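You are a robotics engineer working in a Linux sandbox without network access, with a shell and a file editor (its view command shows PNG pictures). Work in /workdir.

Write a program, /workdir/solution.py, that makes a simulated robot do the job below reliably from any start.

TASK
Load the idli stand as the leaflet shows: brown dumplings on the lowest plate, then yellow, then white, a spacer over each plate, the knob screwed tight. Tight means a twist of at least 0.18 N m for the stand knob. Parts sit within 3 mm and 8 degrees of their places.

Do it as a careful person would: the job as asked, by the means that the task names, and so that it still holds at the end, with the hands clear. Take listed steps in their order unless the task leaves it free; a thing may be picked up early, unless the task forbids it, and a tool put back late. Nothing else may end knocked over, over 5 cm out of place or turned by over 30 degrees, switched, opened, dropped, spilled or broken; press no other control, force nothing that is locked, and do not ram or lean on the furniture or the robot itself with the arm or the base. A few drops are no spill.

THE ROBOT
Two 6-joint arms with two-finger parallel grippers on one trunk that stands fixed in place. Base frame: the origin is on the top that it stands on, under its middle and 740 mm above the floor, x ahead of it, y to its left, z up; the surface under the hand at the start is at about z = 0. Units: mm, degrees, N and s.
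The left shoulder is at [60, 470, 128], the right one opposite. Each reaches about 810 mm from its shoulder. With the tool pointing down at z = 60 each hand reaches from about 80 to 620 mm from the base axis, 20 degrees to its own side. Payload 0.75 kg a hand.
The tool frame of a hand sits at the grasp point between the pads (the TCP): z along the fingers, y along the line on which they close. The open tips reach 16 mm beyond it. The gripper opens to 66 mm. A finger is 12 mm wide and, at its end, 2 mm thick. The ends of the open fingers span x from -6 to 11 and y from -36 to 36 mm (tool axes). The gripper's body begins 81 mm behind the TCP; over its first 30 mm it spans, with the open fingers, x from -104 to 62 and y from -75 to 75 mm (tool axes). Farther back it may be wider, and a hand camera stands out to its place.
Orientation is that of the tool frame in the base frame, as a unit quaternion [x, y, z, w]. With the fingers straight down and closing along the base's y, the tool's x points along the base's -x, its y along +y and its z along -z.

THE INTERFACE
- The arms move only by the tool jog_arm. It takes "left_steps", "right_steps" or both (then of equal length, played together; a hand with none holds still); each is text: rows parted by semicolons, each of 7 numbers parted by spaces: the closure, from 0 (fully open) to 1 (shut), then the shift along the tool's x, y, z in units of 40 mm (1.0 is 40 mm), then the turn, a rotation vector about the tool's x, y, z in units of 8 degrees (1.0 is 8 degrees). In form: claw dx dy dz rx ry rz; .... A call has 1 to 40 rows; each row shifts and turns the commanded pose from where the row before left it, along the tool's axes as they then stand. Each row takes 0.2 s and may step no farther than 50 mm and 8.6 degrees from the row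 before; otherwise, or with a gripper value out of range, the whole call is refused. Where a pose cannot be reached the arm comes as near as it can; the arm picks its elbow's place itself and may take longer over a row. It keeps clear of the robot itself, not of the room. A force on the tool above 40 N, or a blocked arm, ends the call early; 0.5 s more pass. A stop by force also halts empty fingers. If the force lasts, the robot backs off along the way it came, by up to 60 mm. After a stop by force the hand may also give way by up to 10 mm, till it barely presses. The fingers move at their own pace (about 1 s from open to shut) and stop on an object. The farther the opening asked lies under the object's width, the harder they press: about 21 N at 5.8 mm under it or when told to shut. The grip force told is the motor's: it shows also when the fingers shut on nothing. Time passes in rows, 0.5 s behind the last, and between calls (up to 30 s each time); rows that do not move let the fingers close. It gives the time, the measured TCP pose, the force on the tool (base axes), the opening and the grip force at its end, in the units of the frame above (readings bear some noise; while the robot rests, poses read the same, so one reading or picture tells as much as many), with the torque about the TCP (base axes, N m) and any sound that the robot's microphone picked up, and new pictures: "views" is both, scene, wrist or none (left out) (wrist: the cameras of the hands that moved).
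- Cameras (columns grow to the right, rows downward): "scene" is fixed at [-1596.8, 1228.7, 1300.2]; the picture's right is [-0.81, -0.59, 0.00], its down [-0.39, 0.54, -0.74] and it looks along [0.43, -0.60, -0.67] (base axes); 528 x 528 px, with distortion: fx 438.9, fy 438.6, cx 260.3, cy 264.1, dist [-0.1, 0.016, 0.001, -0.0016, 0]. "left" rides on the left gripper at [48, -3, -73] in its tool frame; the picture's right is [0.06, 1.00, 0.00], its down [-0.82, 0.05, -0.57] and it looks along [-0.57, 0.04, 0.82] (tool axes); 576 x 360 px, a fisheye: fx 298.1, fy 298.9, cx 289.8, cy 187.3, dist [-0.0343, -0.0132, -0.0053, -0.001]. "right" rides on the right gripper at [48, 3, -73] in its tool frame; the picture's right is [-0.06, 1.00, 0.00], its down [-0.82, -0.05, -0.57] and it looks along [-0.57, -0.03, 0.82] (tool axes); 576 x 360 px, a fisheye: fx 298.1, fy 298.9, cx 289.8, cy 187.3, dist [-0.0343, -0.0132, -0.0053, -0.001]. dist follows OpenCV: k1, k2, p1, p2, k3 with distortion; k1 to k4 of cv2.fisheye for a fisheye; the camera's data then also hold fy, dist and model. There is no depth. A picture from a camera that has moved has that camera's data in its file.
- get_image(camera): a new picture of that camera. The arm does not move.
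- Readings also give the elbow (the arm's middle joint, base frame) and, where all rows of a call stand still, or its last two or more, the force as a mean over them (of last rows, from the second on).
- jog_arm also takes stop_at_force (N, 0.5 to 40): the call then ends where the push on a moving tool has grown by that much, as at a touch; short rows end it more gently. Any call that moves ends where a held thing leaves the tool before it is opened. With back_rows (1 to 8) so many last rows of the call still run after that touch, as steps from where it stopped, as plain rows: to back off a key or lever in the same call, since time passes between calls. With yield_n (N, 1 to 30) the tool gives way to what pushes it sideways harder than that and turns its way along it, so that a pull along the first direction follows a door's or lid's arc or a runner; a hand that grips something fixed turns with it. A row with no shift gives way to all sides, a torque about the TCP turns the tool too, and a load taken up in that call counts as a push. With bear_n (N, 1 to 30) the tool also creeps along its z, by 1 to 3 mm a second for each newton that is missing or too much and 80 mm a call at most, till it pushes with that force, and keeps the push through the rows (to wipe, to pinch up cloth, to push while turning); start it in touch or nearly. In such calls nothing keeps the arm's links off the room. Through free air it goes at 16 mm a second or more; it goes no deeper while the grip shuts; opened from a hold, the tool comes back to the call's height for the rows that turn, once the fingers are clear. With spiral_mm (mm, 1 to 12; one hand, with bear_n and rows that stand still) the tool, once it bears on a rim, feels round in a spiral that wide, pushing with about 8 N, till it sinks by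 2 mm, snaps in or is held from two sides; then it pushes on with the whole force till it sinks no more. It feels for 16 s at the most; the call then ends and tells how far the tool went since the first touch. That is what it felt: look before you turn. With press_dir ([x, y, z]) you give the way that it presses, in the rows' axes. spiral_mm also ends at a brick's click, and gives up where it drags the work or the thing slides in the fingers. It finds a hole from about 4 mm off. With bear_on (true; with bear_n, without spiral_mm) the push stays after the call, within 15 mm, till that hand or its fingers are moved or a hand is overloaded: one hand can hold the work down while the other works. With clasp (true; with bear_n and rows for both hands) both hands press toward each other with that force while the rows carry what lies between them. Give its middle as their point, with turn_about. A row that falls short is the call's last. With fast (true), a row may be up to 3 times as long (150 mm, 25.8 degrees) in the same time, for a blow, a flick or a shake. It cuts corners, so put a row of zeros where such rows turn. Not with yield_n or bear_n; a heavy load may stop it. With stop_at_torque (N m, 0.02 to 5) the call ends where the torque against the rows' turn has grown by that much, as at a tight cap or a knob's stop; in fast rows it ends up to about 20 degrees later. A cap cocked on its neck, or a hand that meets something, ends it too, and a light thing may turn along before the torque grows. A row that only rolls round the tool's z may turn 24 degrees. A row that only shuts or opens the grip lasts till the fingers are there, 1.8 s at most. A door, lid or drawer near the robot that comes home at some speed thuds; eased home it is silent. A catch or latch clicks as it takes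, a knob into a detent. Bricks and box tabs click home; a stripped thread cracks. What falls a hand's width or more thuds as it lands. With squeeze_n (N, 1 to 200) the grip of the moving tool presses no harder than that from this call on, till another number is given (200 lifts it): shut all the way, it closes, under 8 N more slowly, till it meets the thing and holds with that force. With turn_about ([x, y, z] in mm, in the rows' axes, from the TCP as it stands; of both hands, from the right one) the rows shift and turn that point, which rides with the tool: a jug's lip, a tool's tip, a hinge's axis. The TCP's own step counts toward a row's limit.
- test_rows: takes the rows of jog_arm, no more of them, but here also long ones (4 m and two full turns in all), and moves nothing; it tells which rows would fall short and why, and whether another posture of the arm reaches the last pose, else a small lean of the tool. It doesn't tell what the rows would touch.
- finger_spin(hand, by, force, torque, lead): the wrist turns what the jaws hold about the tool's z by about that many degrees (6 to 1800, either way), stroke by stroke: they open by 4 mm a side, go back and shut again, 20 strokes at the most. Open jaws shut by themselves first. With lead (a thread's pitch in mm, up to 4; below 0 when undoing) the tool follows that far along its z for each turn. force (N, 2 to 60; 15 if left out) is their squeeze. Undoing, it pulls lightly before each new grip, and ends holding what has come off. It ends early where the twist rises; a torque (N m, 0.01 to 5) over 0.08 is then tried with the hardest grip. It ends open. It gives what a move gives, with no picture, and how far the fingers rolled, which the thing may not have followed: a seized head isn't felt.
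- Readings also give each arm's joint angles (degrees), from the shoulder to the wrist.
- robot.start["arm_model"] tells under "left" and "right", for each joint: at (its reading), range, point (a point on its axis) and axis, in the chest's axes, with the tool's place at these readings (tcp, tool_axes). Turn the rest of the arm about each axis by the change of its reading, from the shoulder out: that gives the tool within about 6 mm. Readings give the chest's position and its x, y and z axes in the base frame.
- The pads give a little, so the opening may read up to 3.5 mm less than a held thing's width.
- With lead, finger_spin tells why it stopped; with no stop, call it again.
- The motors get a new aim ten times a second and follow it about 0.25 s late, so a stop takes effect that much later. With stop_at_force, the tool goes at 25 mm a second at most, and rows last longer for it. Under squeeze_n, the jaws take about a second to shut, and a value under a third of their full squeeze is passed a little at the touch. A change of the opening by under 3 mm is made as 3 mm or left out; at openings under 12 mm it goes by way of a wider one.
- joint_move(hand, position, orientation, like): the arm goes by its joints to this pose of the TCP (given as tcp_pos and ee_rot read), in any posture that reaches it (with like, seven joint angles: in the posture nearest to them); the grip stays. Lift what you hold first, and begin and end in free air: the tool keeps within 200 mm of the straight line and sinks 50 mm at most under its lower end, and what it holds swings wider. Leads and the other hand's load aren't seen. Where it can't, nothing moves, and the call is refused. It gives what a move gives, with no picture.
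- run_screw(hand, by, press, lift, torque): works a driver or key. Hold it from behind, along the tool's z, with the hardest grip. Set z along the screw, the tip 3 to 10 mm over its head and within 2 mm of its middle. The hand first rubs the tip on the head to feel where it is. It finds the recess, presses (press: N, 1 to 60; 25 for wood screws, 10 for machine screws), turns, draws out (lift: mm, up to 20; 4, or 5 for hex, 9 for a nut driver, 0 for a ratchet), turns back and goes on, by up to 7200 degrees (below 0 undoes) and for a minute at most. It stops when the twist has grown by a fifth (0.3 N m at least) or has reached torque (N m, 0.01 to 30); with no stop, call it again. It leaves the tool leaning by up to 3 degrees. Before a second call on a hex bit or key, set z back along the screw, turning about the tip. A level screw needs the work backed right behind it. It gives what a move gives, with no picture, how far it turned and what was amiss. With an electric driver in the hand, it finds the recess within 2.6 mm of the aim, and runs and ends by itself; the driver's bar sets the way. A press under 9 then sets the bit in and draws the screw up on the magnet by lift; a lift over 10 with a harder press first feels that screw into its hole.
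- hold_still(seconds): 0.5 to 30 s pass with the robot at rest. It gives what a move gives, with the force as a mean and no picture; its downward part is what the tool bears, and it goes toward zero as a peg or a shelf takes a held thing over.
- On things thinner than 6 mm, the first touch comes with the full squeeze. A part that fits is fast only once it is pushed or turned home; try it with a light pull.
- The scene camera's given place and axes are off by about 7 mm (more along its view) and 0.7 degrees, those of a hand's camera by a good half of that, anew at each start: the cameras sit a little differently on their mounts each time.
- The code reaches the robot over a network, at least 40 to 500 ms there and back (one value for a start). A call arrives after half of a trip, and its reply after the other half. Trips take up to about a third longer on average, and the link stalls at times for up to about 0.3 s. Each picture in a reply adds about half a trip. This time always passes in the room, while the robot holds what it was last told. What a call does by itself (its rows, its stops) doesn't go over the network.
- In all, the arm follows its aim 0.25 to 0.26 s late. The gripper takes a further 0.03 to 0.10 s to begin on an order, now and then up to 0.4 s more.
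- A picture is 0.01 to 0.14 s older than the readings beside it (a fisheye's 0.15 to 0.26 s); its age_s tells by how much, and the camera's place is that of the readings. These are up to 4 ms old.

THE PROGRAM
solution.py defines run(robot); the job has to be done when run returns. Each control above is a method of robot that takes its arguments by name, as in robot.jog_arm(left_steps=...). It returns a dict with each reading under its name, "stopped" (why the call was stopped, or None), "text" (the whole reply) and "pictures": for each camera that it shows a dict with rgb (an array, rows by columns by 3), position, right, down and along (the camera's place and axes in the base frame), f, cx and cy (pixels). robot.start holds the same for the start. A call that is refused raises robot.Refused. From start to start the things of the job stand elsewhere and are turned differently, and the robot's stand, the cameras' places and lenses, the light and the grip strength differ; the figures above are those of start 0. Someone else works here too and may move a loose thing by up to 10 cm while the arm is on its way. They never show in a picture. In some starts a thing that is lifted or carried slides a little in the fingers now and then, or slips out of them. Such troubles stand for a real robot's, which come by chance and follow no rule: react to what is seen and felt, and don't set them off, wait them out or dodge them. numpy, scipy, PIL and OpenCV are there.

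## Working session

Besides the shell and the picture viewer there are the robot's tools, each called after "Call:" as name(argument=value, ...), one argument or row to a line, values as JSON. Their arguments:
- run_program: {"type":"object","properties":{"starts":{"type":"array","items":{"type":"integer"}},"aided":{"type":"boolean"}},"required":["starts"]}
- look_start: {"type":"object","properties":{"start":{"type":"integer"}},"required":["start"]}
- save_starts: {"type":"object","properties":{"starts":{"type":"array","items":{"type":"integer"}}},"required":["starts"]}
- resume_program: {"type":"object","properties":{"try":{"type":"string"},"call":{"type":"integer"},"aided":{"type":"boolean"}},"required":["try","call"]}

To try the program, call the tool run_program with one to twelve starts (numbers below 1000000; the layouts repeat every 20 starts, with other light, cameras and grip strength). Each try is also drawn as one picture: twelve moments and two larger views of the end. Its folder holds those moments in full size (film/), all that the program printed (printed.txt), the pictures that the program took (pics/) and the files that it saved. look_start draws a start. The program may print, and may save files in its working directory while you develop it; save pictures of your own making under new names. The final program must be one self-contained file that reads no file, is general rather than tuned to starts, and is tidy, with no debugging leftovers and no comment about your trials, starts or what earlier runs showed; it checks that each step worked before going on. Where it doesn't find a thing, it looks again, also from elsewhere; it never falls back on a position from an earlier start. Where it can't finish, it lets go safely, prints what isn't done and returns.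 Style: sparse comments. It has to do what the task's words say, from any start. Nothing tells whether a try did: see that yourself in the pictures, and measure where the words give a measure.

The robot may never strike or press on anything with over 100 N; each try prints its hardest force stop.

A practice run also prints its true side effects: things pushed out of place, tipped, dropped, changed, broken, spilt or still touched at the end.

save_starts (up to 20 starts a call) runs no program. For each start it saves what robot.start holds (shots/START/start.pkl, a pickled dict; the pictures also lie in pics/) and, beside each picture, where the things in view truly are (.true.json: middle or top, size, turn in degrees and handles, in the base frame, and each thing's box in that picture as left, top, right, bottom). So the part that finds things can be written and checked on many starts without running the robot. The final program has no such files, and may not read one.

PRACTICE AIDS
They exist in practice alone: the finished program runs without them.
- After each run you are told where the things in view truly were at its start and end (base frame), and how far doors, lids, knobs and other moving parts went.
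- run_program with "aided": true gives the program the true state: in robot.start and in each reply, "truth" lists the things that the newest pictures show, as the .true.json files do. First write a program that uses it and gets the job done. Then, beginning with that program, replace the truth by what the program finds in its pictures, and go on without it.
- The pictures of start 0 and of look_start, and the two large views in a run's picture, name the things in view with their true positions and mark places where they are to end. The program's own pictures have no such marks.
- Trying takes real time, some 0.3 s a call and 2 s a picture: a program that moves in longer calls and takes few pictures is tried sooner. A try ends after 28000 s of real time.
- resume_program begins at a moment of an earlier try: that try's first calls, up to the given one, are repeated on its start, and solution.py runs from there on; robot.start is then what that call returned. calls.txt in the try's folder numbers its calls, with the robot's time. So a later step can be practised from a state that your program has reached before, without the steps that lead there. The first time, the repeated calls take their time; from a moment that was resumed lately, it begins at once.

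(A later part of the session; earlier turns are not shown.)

View /workdir/tmp/m.png

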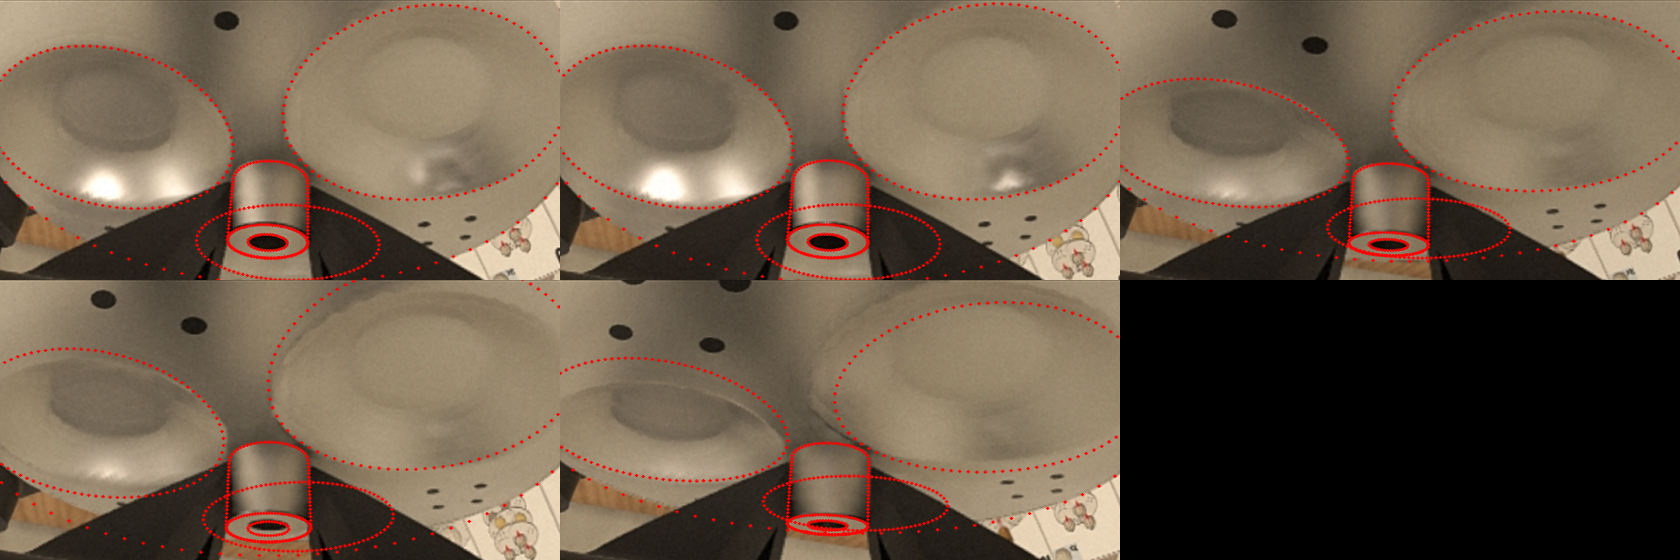

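```bash
cd /workdir && ls && ls src dev && wc -l src/*.py && cat src/a_head.py src/b_arm.py
```

```text
__pycache__
dev
pics
runs
shots
solution.py
src
start0
tmp
dev:
base.py
cal1.pkl
cal1.py
cal2.pkl
cal2.py
cal3.py
cals007.pkl
e1.py
e2.py
e3.py
e4.py
e5.py
fr1.py
holes.py
kin.py
lib.py
mk.sh
mont.py
rec.py
t1.py
t10.py
t11.py
t12.py
t13.py
t14.py
t15.py
t2.py
t3.py
t4.py
t5.py
t6.pkl
t6.py
t7.py
t8.py
t9.py
x1.py
x2.py

src:
a_head.py
b_arm.py
c_view.py
d_find.py
e_cal.py
f_plan.py
g_job.py
  103 src/a_head.py
  120 src/b_arm.py
  120 src/c_view.py
  232 src/d_find.py
  108 src/e_cal.py
   90 src/f_plan.py
  175 src/g_job.py
  948 total
"""Load the idli stand: three plates, each with three dumplings and a spacer, then the knob."""
from functools import cached_property

import cv2
import numpy as np
from scipy import ndimage
from scipy.optimize import least_squares
from scipy.spatial import cKDTree
from scipy.spatial.transform import Rotation

UP = np.array([0.0, 0.0, 1.0])
norm = np.linalg.norm


class Trouble(Exception):
    """A step could not be done."""


# ---------------------------------------------------------------- kinematics

SHOULDER = {"left": np.array([60.0, 470.0, 128.0]), "right": np.array([60.0, -470.0, 128.0])}
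UPPER, FORE, HAND = 305.94, 300.0, 199.8
Q_LOW = np.radians([-150, -68, 17, -160, 16, -168])
Q_HIGH = np.radians([150, 76, 152, 160, 117, 168])
LEVER = np.array([500.0, 500.0, 400.0, 200.0, 200.0, 90.0])


def turn(axis, angle):
    angle = np.asarray(angle, float)
    i, j = (axis + 1) % 3, (axis + 2) % 3
    R = np.zeros(angle.shape + (3, 3))
    R[..., axis, axis] = 1
    R[..., i, i] = R[..., j, j] = np.cos(angle)
    R[..., j, i] = np.sin(angle)
    R[..., i, j] = -np.sin(angle)
    return R


def rotvec(v):
    return Rotation.from_rotvec(v).as_matrix()


def facing(heading, pitch):
    """Tool axes with level jaws; a positive pitch points the fingers toward the heading."""
    return turn(2, np.radians(heading)) @ turn(1, np.radians(180.0 - pitch))


def level(heading):
    return np.array([np.cos(np.radians(heading)), np.sin(np.radians(heading)), 0.0])


def bearing(v):
    return np.degrees(np.arctan2(v[1], v[0]))


def wrap(angle, period=360.0):
    return (angle + period / 2) % period - period / 2


def forward(side, q):
    """TCP, tool axes, elbow and wrist for one set of joint angles or for many."""
    q = np.asarray(q)
    R = turn(2, q[..., 0]) @ turn(1, q[..., 1])
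    elbow = SHOULDER[side] + UPPER * R[..., 2]
    R = R @ turn(1, q[..., 2])
    wrist = elbow + FORE * R[..., 2]
    R = R @ turn(2, q[..., 3]) @ turn(1, q[..., 4]) @ turn(2, q[..., 5])
    return wrist + HAND * R[..., 2], R, elbow, wrist


def inverse(side, p, R):
    w = np.asarray(p) - HAND * R[..., 2] - SHOULDER[side]
    out = np.hypot(w[..., 0], w[..., 1])
    bend = np.arccos(np.clip((out**2 + w[..., 2]**2 - UPPER**2 - FORE**2) / (2 * UPPER * FORE), -1, 1))
    lean = np.arctan2(out, w[..., 2]) - np.arctan2(FORE * np.sin(bend), UPPER + FORE * np.cos(bend))
    swing = np.arctan2(w[..., 1], w[..., 0])
    M = np.swapaxes(turn(2, swing) @ turn(1, lean + bend), -1, -2) @ R
    return np.stack([swing, lean, bend, np.arctan2(M[..., 1, 2], M[..., 0, 2]),
                     np.arccos(np.clip(M[..., 2, 2], -1, 1)), np.arctan2(M[..., 2, 1], -M[..., 2, 0])], -1)


# An arm's errors: a small turn before each joint, shift of its base, link lengths and sag under its weight;
# then the shift and turn of its camera on the mount, the picture's centre and the focal length (per cent).
DOUBT = np.array([0.5, 0.5, 0.7, 0.25, 0.35, 0.05, 0.25, 0.35, 0.25, 0.15, 0.05, 2.5, 0.15, 2.0, 0.05, 0.15, 0.05, 2.5,
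                  3.5, 3.5, 2.0, 1.0, 1.0, 0.4, 0.4, 3.5, 3.5, 3.5, 0.35, 0.35, 0.2, 1.2, 1.2, 0.15])


def true_pose(side, q, errors):
    """Where the tool truly is when the joints read q."""
    q = np.array(q, float)
    q[..., 1] += np.radians(errors[23]) * np.sin(q[..., 1])
    q[..., 2] += np.radians(errors[24]) * (np.sin(q[..., 1] + q[..., 2]) - 0.8)
    skews = rotvec(np.radians(errors[:18]).reshape(6, 3))
    p, R = SHOULDER[side] + errors[18:21], np.eye(3)
    for k, (axis, length) in enumerate(zip((2, 1, 1, 2, 1, 2), (0, UPPER + errors[21], FORE + errors[22], 0, 0, HAND))):
        R = R @ skews[k] @ turn(axis, q[..., k])
        p = p + length * R[..., 2]
    return p, R


def in_range(q):
    return np.all((q >= Q_LOW) & (q <= Q_HIGH), -1)



# ---------------------------------------------------------------- arms

FULL_OPEN = 66.1
FRICTION = np.radians([0.22, 0.48, 0.34, 0.15, 0.10, 0.22])


class Arm:
    """One arm. A stance is the tool's true x, y, z, heading and pitch, with the jaws level."""

    def __init__(self, robot, side):
        self.robot, self.side = robot, side
        self.errors = np.zeros(len(DOUBT))
        self.closure, self.hold = 0.0, None
        self.note(robot.start)
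        self.restart()

    def note(self, reply):
        self.reply = reply
        self.read_p = np.array(reply[self.side + "_tcp_pos"], float)
        self.read_R = Rotation.from_quat(reply[self.side + "_ee_rot"]).as_matrix()
        self.q = inverse(self.side, self.read_p, self.read_R)
        self.width = float(reply[self.side + "_gripper_width"])

    def restart(self):
        self.command, self.goal, self.way = self.q, self.q, np.zeros(6)

    def pose(self, q=None):
        return true_pose(self.side, self.q if q is None else q, self.errors)

    def joints(self, stances):
        """The joint readings at which the tool truly has these stances."""
        stances = np.asarray(stances, float)
        q = ideal = inverse(self.side, stances[..., :3], facing(stances[..., 3], stances[..., 4]))
        for _ in range(4):
            q = q + wrap(ideal - inverse(self.side, *self.pose(q)), 2 * np.pi)
        return q

    def stance(self):
        p, R = self.pose(self.goal)
        swing = np.degrees(self.goal[0])
        heading = swing + wrap(bearing(R[:, 1]) - 90 - swing)
        return np.r_[p, heading, np.degrees(np.arctan2(R[:, 2] @ level(heading), -R[2, 2]))]

    def line(self, start, end):
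        return self.joints(np.linspace(start, end, int(norm((end - start) * [1, 1, 1, 2.5, 2.5]) / 9) + 2))

    def steps(self, commands):
        p, R = forward(self.side, commands)[:2]
        back = np.swapaxes(R[:-1], 1, 2)
        shifts = np.einsum("nij,nj->ni", back, np.diff(p, axis=0))
        return np.c_[shifts / 40, Rotation.from_matrix(back @ R[1:]).as_rotvec(degrees=True) / 8]

    def send(self, commands, **options):
        """Play joint commands as rows of tool steps."""
        commands = np.vstack([self.command, commands])
        steps = self.steps(commands)
        pieces = (np.maximum(norm(steps[:, :3], axis=1) / 1.2, norm(steps[:, 3:], axis=1) / 1.03) + 1).astype(int)
        commands = np.vstack([np.linspace(a, b, n + 1)[1:] for a, b, n in zip(commands, commands[1:], pieces)])
        for first in range(0, len(commands), 40):
            part = np.vstack([self.command, commands[first:first + 40]])
            rows = "; ".join(" ".join("%.5f" % v for v in (self.closure, *step)) for step in self.steps(part))
            self.note(self.robot.jog_arm(**{self.side + "_steps": rows}, **options))
            self.command = part[-1]
            short = any(key.startswith(self.side + " hand out of reach") for key in self.reply)
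            if self.reply["stopped"] or short:
                reason = self.reply["stopped"] or "out of reach"
                dbg('HALT', reason, [self.reply[k] for k in self.reply if 'reach' in k])
                self.note(self.robot.hold_still(seconds=0.5))
                self.restart()
                raise Trouble("the %s hand was stopped: %s" % (self.side, reason))

    def follow(self, path, speed):
        """Run along joint waypoints, easing in and out and leading each joint by its friction."""
        path = np.vstack([self.goal, path])
        steps = self.steps(path)
        length = np.r_[0, np.cumsum(np.maximum(40 * norm(steps[:, :3], axis=1), 40 * norm(steps[:, 3:], axis=1)) + 1e-6)]
        count = int(np.ceil(length[-1] / (0.2 * speed))) + 2
        pace = np.minimum(np.minimum(np.arange(1, count + 1) / 2, np.arange(count, 0, -1) / 2.5), 1)
        at = np.cumsum(pace) / pace.sum() * length[-1]
        points = np.stack([np.interp(at, length, path[:, j]) for j in range(6)], 1)
        ways = np.clip(np.diff(np.vstack([path[0], points]), axis=0) * LEVER / 0.05, -1, 1)
        self.goal, self.way = path[-1], ways[-1]
        self.send(points + FRICTION * ways)

    def go(self, stance, speed=100.0, free=True):
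        path = self.line(self.stance(), np.array(stance, float))[1:]
        if np.abs(np.diff(np.vstack([self.goal, path]), axis=0)).max() > 0.6 or path[-1, 2] < 0.15:
            raise Trouble("the %s arm can't make a straight move" % self.side)
        self.follow(path, speed)
        if free:
            self.learn(np.abs(self.way) > 0.9, 0.5)

    def learn(self, moved, gain):
        """The commanded pose and the load aren't told: infer their offset from where the joints came to rest."""
        lag = self.q - self.command
        self.command = self.command + gain * np.where(moved, lag + FRICTION * self.way, lag - np.clip(lag, -FRICTION, FRICTION))

    def miss(self):
        return self.pose()[0] - self.pose(self.goal)[0]

    def settle(self, tolerance, tries=8):
        """Work the joints through their friction till the tool is at the goal."""
        for k in range(tries):
            if norm(self.miss() * [1, 1, 0.6]) < tolerance * (1 + 0.1 * k) and norm(self.pose()[1] - self.pose(self.goal)[1]) < 0.02:
                return
            error = self.goal - self.q
            active = np.abs(error) * LEVER > 0.5 * tolerance
            self.way = np.where(active, np.sign(error), 0)
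            self.send((self.goal + FRICTION * self.way)[None])
            self.learn(active, 0.45)

    def grip(self, opening, squeeze=200):
        self.closure = float(np.clip(1 - opening / FULL_OPEN, 0, 1))
        self.send(self.command[None], squeeze_n=squeeze)

    def look(self):
        self.note(self.robot.hold_still(seconds=0.5))
        return View(self, self.robot.get_image(camera=self.side)["pictures"][self.side])
```

```bash
cd /workdir && cat src/c_view.py src/d_find.py
```

```text
# ---------------------------------------------------------------- pictures

def slab(*corners):
    return np.array([(x, y, z) for x, ys, z in corners for y in ys], float)


FINGERTIP = slab((7.8, (0.4, 1.6), 16), (-2.5, (0.4, 1.6), 16), (12.1, (2.9, 12.5), -6), (-10, (2.6, 9.4), -6))
FINGER = [slab((7.8, (0.4, 1.6), 16), (-2.5, (0.4, 1.6), 16), (16.4, (5.4, 23.4), -28), (-27, (7.6, 27), -56)),
          slab((16.4, (5.4, 23.4), -28), (26.1, (7, 30), -45.6), (21.2, (7, 36), -58.7), (-27, (7.6, 27), -56), (-6, (4, 40), -75))]


class View:
    """A hand camera's picture, with the geometry to go between pixels and the base frame."""

    def __init__(self, arm, picture):
        self.arm, self.q, self.width = arm, arm.q, arm.width
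        self.given_focal = np.array([picture["f"], picture["fy"]], float)
        self.middle = np.array([picture["cx"], picture["cy"]], float)
        self.dist = np.array(picture["dist"], float)
        axes = Rotation.from_matrix(np.stack([picture["right"], picture["down"], picture["along"]], 1)).as_matrix()
        self.mount_p = arm.read_R.T @ (np.array(picture["position"], float) - arm.read_p)
        self.mount_R = arm.read_R.T @ axes
        r, g, b = cv2.split(np.log(np.asarray(picture["rgb"], np.float32)[..., :3] + 16))
        self.image = cv2.merge([(r + g + b) / 3, r - g, b - g])
        self.update()

    def update(self):
        errors = self.arm.errors
        self.tool_p, self.tool_R = self.arm.pose(self.q)
        self.p = self.tool_p + self.tool_R @ (self.mount_p + errors[25:28])
        self.R = self.tool_R @ rotvec(np.radians(errors[28:31])) @ self.mount_R
        self.centre, self.focal = self.middle + errors[31:33], self.given_focal * (1 + errors[33] / 100)
        self.__dict__.pop("clear", None)

    def bend(self, angle):
        a = angle * angle
        return 1 + a * (self.dist[0] + a * (self.dist[1] + a * (self.dist[2] + a * self.dist[3])))

    def lens(self, local):
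        r = np.hypot(local[..., 0], local[..., 1]) + 1e-9
        angle = np.minimum(np.arctan2(r, local[..., 2]), 1.5)
        return local[..., :2] * (angle * self.bend(angle) / r)[..., None]

    def project(self, points):
        return self.centre + self.focal * self.lens((np.asarray(points, float) - self.p) @ self.R)

    def rays(self, pixels):
        xy = (np.asarray(pixels, float) - self.centre) / self.focal
        r = angle = norm(xy, axis=-1) + 1e-9
        for _ in range(8):
            angle = r / self.bend(angle)
        return np.concatenate([xy * (np.sin(angle) / r)[..., None], np.cos(angle)[..., None]], -1) @ self.R.T

    def on_level(self, pixels, z):
        rays = self.rays(pixels)
        return self.p + rays * ((z - self.p[2]) / np.minimum(rays[..., 2:], -0.02))

    def both_fingers(self, pieces):
        return [(piece + [0, self.width / 2, 0]) * [1, sign, 1] for piece in pieces for sign in (1, -1)]

    @cached_property
    def clear(self):
        """Where the picture is free of the fingers."""
        clear = np.zeros(self.image.shape[:2], np.uint8)
        cv2.circle(clear, tuple(int(v) for v in self.middle), 286, 1, -1)
        for piece in self.both_fingers(FINGER):
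            points = outline(self, Thing("finger", self.tool_p, self.tool_R), [piece], 240)[0]
            cv2.fillPoly(clear, [np.int32(self.project(points).round())], 0)
        return cv2.erode(clear, np.ones((7, 7), np.uint8), borderValue=0).astype(np.float32)

    def pick(self, pixels, image=None):
        """The picture's values at these pixels, and whether each is in free view."""
        flat = np.clip(pixels, -9, 999).astype(np.float32).reshape(-1, 2)
        count = len(flat)
        flat = np.pad(flat, ((0, -count % 256), (0, 0))).reshape(-1, 256, 2)
        image = self.image if image is None else image
        values = cv2.remap(image, flat, None, cv2.INTER_LINEAR, borderMode=cv2.BORDER_REPLICATE)
        seen = cv2.remap(self.clear, flat, None, cv2.INTER_LINEAR) > 0.99
        shape = pixels.shape[:-1]
        return values.reshape(flat.size // 2, -1)[:count].reshape(shape + (-1,)), seen.ravel()[:count].reshape(shape)

    def sample(self, points):
        return self.pick(self.project(points))

    def sees(self, points):
        return self.sample(np.atleast_2d(points))[1]

    def edges(self, blur):
        """The colour gradient's structure tensor: xx - yy, 2 xy and xx + yy."""
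        smooth = cv2.GaussianBlur(self.image, (0, 0), blur) * np.float32([1.0, 1.6, 0.8])
        dx, dy = cv2.Sobel(smooth, -1, 1, 0) * (blur / 8), cv2.Sobel(smooth, -1, 0, 1) * (blur / 8)
        xx, xy, yy = (dx * dx).sum(2), (dx * dy).sum(2), (dy * dy).sum(2)
        return cv2.merge([xx - yy, 2 * xy, xx + yy])

    @cached_property
    def fine_edges(self):
        return self.edges(0.9)

    @cached_property
    def edge_ways(self):
        tensor = cv2.GaussianBlur(self.edges(1.2), (0, 0), 1.2)
        return tensor[..., :2] / (tensor[..., 2:] + 0.03**2)

    @cached_property
    def spots(self):
        """Pixels and strengths of small dark blobs."""
        layers = []
        for blur in (1.0, 1.5, 2.2, 3.3, 5.0):
            smooth = cv2.GaussianBlur(self.image[..., 0], (0, 0), blur)
            xx, yy, xy = (cv2.Sobel(smooth, -1, i, j) / 4 for i, j in ((2, 0), (0, 2), (1, 1)))
            layers.append(((xx + yy) / 2 - np.hypot((xx - yy) / 2, xy)) * blur**2)
        layers = np.array(layers)
        best = layers.max(0)
        v, u = np.nonzero((best == cv2.dilate(best, np.ones((5, 5)))) & (best > 0.04) & (self.clear > 0))
        k = layers[:, v, u].argmax(0)
        top = best[v, u]
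        shift = [np.clip((a - b) / (2 * (a + b - 2 * top) - 1e-9), -1, 1)
                 for a, b in ((layers[k, v, u - 1], layers[k, v, u + 1]), (layers[k, v - 1, u], layers[k, v + 1, u]))]
        return np.c_[u + shift[0], v + shift[1]], top


# ---------------------------------------------------------------- finding things

def circle(radius, z=0.0, count=48, start=0.0):
    a = np.radians(start) + np.arange(count) * 2 * np.pi / count
    return np.c_[radius * np.cos(a), radius * np.sin(a), np.full(count, float(z))]


def lathe(*profile):
    return np.vstack([circle(radius, z) for z, radius in profile])


# Each thing's frame has its origin in the middle of its foot. Outlines are lists of convex point sets.
TRAY_FLOOR = 4.0
SHEET, HUB_TOP = 12.0, 28.0
WELLS = circle(41, 2, 3, 60)
HOLES = np.vstack([np.array([(48, 0, SHEET), (66, 0, SHEET), (58, 10, SHEET), (58, -10, SHEET)]) @ turn(2, a).T
                   for a in np.radians([0, 120, 240])])
ROD_TOP = 184.0
OUTLINE = {
    "plate": [lathe((SHEET, 9), (HUB_TOP, 9)), circle(9, HUB_TOP), circle(4.4, HUB_TOP), circle(76, SHEET, 96),
              *(circle(30, SHEET) + well * [1, 1, 0] for well in WELLS)],
    "dumpling": [lathe((0, 11), (3, 15), (8, 17.6), (13, 18.3), (19, 17), (25, 13), (31, 6.5), (36.5, 1.5))],
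    "spacer": [lathe((0, 9.5), (22, 9.5)), circle(9.5, 22)],
    "knob": [np.vstack([circle(16, 8, 8), circle(16, 22, 8), circle(9, 0)]), circle(15.5, 22.5, 8)],
    "stand": [lathe((0, 60), (3, 60)), lathe((30, 4), (170, 4))],
}
COLOURS = {"brown": (0.40, -0.25), "yellow": (0.25, -1.3), "white": (0.05, -0.15)}


class Thing:
    def __init__(self, kind, p, R=None, score=0.0):
        self.kind, self.p, self.score = kind, np.array(p, float), score
        self.R = np.eye(3) if R is None else R
        self.colour, self.seen = None, 1.0

    @property
    def yaw(self):
        return bearing(self.R[:, 0])

    def at(self, points):
        return self.p + np.asarray(points, float) @ self.R.T


def unit(v):
    return v / (norm(v, axis=-1, keepdims=True) + 1e-12)


def outline(view, thing, parts, most=90):
    """Points on the outlines of a thing's parts as the view sees them, and the normals there in the picture."""
    points, ahead = [], []
    for part in parts:
        cloud = thing.at(part)
        along = unit(unit(cloud - view.p).mean(0))
        side = unit(np.cross(along, view.R[:, 1]))
        flat = (cloud - view.p) @ np.c_[side, np.cross(along, side)] / np.maximum((cloud - view.p) @ along, 1)[:, None]
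        hull = cv2.convexHull(np.float32(1000 * flat), returnPoints=False)[:, 0]
        ring = cloud[np.r_[hull, hull[0]]]
        length = np.r_[0, np.cumsum(norm(np.diff(view.project(ring), axis=0), axis=1) + 1e-6)]
        at = np.linspace(0, length[-1], int(np.clip(length[-1] / 2, 16, most)), endpoint=False)
        for out, shift in ((points, 0), (ahead, 0.3)):
            out.append(np.stack([np.interp(at + shift, length, ring[:, k]) for k in range(3)], 1))
    points = np.vstack(points)
    tangents = unit(view.project(np.vstack(ahead)) - view.project(points))
    return points, tangents[:, ::-1] * [1, -1]


def shifted(thing, step, pivot):
    """The thing moved by a shift and a turn (degrees) about a point."""
    spin = rotvec(np.radians(step[3:]))
    moved = Thing(thing.kind, pivot + spin @ (thing.p - pivot) + step[:3], spin @ thing.R, thing.score)
    moved.colour = thing.colour
    return moved


def fit_outline(view, thing, spread, parts=None, pivot=None):
    """Lay a thing's outline on the picture's edges. The rows of spread are the ways in which it may be off."""
    parts = parts or OUTLINE[thing.kind]
    spread = np.diag(spread)[np.array(spread) > 0] if np.ndim(spread) == 1 else np.array(spread, float)
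    pivot = thing.p if pivot is None else pivot
    dice = np.random.default_rng(0)
    best, fitted = np.zeros(len(spread)), thing
    for scale in (1.0, 0.3):
        points, normals = outline(view, fitted, parts)
        pixels = view.project(points)
        slopes = np.stack([((view.project(points + 0.01 * (s[:3] + np.cross(np.radians(s[3:]), points - pivot))) - pixels)
                            * normals).sum(1) * 100 for s in spread])
        reach = int(np.clip(2.5 * scale * norm(slopes, axis=0).max() + 3, 4, 40))
        offsets = np.arange(-reach, reach + 0.01, 0.5)
        tensor, seen = view.pick(pixels[:, None] + normals[:, None] * offsets[:, None], view.fine_edges)
        seen |= thing.kind == "finger"
        across = tensor[..., 0] * (normals[:, :1]**2 - normals[:, 1:]**2) + tensor[..., 1] * 2 * normals[:, :1] * normals[:, 1:]
        strength = np.sqrt(np.maximum(across, 0)) * seen
        strength /= ndimage.maximum_filter1d(strength, 13, axis=1) * 0.8 + 0.03
        strength[~seen] = 0.3
        rows = np.arange(len(points))
        start, cloud = best.copy(), best + dice.normal(size=(1500, len(spread))) * scale
        for _ in range(6):
            at = np.clip(((cloud - start) @ slopes + reach) * 2, 0, len(offsets) - 1.001)
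            low = at.astype(int)
            values = strength[rows, low] * (low + 1 - at) + strength[rows, low + 1] * (at - low)
            order = np.argsort(0.004 * (cloud**2).sum(1) - values.mean(1))[:25]
            best, elite = cloud[order[0]], cloud[order]
            cloud = np.vstack([best, best + dice.normal(size=(300, 25)) @ (elite - best) / 6])
        fitted = shifted(thing, best @ spread, pivot)
    visible = seen[rows, low[order[0]]]
    fitted.seen = visible.mean()
    fitted.score = values[order[0]][visible].mean() if visible.sum() > 5 else 0.0
    return fitted


def round_things(view, z, radius, ball, least):
    """Places at height z where the picture shows a ring of this radius, the best first."""
    step = min(max(radius / 8, 1.5), 3.0)
    x, y = (view.p[k] + np.arange(-1, 1, step / (1.3 * (view.p[2] - z))) * 1.3 * (view.p[2] - z) for k in (0, 1))
    grid = np.stack(np.broadcast_arrays(x[:, None], y, z), -1)
    rays = unit(grid - view.p)
    use = view.sample(grid)[1] & (rays[..., 2] < -0.55) & (np.abs(grid[..., 0] - 340) < 240) & (np.abs(grid[..., 1]) < 560)
    if not use.any():
        return []
    normal = rays[use] if ball else UP[None]
    one = unit(np.cross(normal, [0, 1, 0]))
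    a = circle(radius, count=20)
    pixels = view.project(grid[use][:, None] + a[:, :1] * one[:, None] + a[:, 1:2] * np.cross(normal, one)[:, None])
    t = unit(np.roll(pixels, -1, 1) - np.roll(pixels, 1, 1))
    ways, seen = view.pick(pixels, view.edge_ways)
    agree = ways[..., 0] * (t[..., 1]**2 - t[..., 0]**2) - ways[..., 1] * 2 * t[..., 0] * t[..., 1]
    score = np.zeros(use.shape)
    score[use] = (agree * seen).sum(1) / np.maximum(seen.sum(1), 15)
    peaks = (score == ndimage.maximum_filter(score, int(1.5 * radius / step))) & (score > least)
    return [(grid[peaks][k], score[peaks][k]) for k in np.argsort(-score[peaks])[:20]]


def tint(view, points):
    """Median brightness, red and blue at these points."""
    values, seen = view.sample(points)
    return np.median(values[seen], 0) if seen.any() else np.full(3, np.nan)


def plates_in(view, foot):
    """Plates with their foot at this height, known by their holes: (plate, hole numbers, pixels)."""
    pixels = view.spots[0][np.argsort(-view.spots[1])[:160]]
    pixels = pixels[view.rays(pixels)[:, 2] < -0.4]
    pattern = HOLES[:, 0] + 1j * HOLES[:, 1]
    found = []
    while len(pixels) >= 6:
        flat = view.on_level(pixels, foot + SHEET)[:, :2] @ [1, 1j]
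        tree = cKDTree(np.c_[flat.real, flat.imag])
        gaps = flat - flat[:, None]
        scales, middles = [], []
        for k in range(4):
            factor = gaps / (pattern[k + 4] - pattern[k])
            i, j = np.nonzero(np.abs(np.abs(factor) - 1) < 0.1)
            scales.append(factor[i, j])
            middles.append(flat[i] - factor[i, j] * pattern[k])
        guesses = np.concatenate(middles)[:, None] + np.concatenate(scales)[:, None] * pattern
        if not len(guesses):
            break
        misses = tree.query(np.stack([guesses.real, guesses.imag], -1), distance_upper_bound=6)[0]
        guess = guesses[np.exp(-(misses / 2.5)**2).sum(1).argmax()]
        guess = np.c_[guess.real, guess.imag]
        basis = np.c_[HOLES[:, :2], np.ones(12)]
        for limit in (5.0, 2.5, 1.6):
            miss, index = tree.query(guess)
            hit = miss < limit
            if hit.sum() < 6:
                return found
            mapping = np.linalg.lstsq(basis[hit], tree.data[index[hit]], rcond=None)[0]
            guess = basis @ mapping
        yaw = np.arctan2(mapping[0, 1] - mapping[1, 0], mapping[0, 0] + mapping[1, 1])
        plate = Thing("plate", [*mapping[2], foot], turn(2, yaw), hit.sum())
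        inside = np.abs(flat - mapping[2] @ [1, 1j]) < 74
        bore = norm(view.on_level(view.spots[0], foot + HUB_TOP)[:, :2] - plate.p[:2], axis=1).min() < 4
        if hit.sum() + 2 * bore >= 8 and inside.sum() < 50 and abs(tint(view, plate.at(circle(40, SHEET)))[1]) < 0.25:
            found.append((plate, np.nonzero(hit)[0], pixels[index[hit]]))
        pixels = pixels[~inside]
    return found


def patch(view, middle, radius):
    """Points on a disc that faces the camera."""
    one = unit(np.cross(middle - view.p, [0, 1, 0]))
    other = np.cross(unit(middle - view.p), one)
    a = np.vstack([circle(radius * k / 3, count=6 * k) for k in (1, 2, 3)])
    return middle + a[:, :1] * one + a[:, 1:2] * other


def dumplings_in(view, foot):
    found = []
    for middle, _ in round_things(view, foot + 16, 17.8, True, 0.3):
        inner, seen = view.sample(patch(view, middle, 13))
        if seen.mean() < 0.8 or any(norm(middle[:2] - other.p[:2]) < 33 for other in found):
            continue
        shade = np.median(inner[seen], 0)
        if shade[1] < -0.15 or shade[0] < 3.7 or np.percentile(inner[seen, 1], 10) < shade[1] - 0.2:
            continue
        thing = fit_outline(view, Thing("dumpling", [*middle[:2], foot]), [1.5, 1.5, 0, 0, 0, 0])
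        thing.colour = shade
        if thing.score > 0.68:
            found.append(thing)
    return found


def spacers_in(view, foot):
    found = []
    for middle in view.on_level(view.spots[0][view.spots[1] > 0.12], foot + 21):
        ring, seen = view.sample(middle + circle(7.5, 1, 16))
        if (middle - view.p)[2] / norm(middle - view.p) < -0.5 and (seen & (ring[:, 1] > 0.1) & (ring[:, 2] < -0.6)).sum() > 11:
            thing = fit_outline(view, Thing("spacer", [*middle[:2], foot]), [1, 1, 0, 0, 0, 0])
            if thing.score > 0.65 and all(norm(thing.p - other.p) > 15 for other in found):
                found.append(thing)
    return found


def knobs_in(view, foot):
    found = []
    for middle, _ in round_things(view, foot + 15, 16.5, True, 0.2):
        inner, seen = view.sample(middle + np.vstack([circle(5, 8, 6), circle(11, 8, 12)]))
        around = tint(view, patch(view, middle, 26)[18:])
        shade = np.median(inner, 0)
        if seen.mean() > 0.8 and np.ptp(inner[seen, 0]) < 0.6 and shade[0] < around[0] - 0.1 and abs(shade[1]) < 0.25 and abs(shade[2]) < 0.3:
            found.append(fit_outline(view, Thing("knob", [*middle[:2], foot]), [1.5, 1.5, 0, 0, 0, 12]))
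    return [thing for thing in sorted(found, key=lambda thing: -thing.score)[:1] if thing.score > 0.63]


def stands_in(view):
    found = []
    for middle, _ in round_things(view, 2.0, 60.0, False, 0.3)[:4]:
        if abs(tint(view, middle + circle(45))[1]) < 0.25:
            found.append(fit_outline(view, Thing("stand", [*middle[:2], 0]), [2, 2, 0, 0, 0, 0], OUTLINE["stand"][:1]))
    return [thing for thing in sorted(found, key=lambda thing: -thing.score)[:1] if thing.score > 0.63 and thing.seen > 0.6]
```

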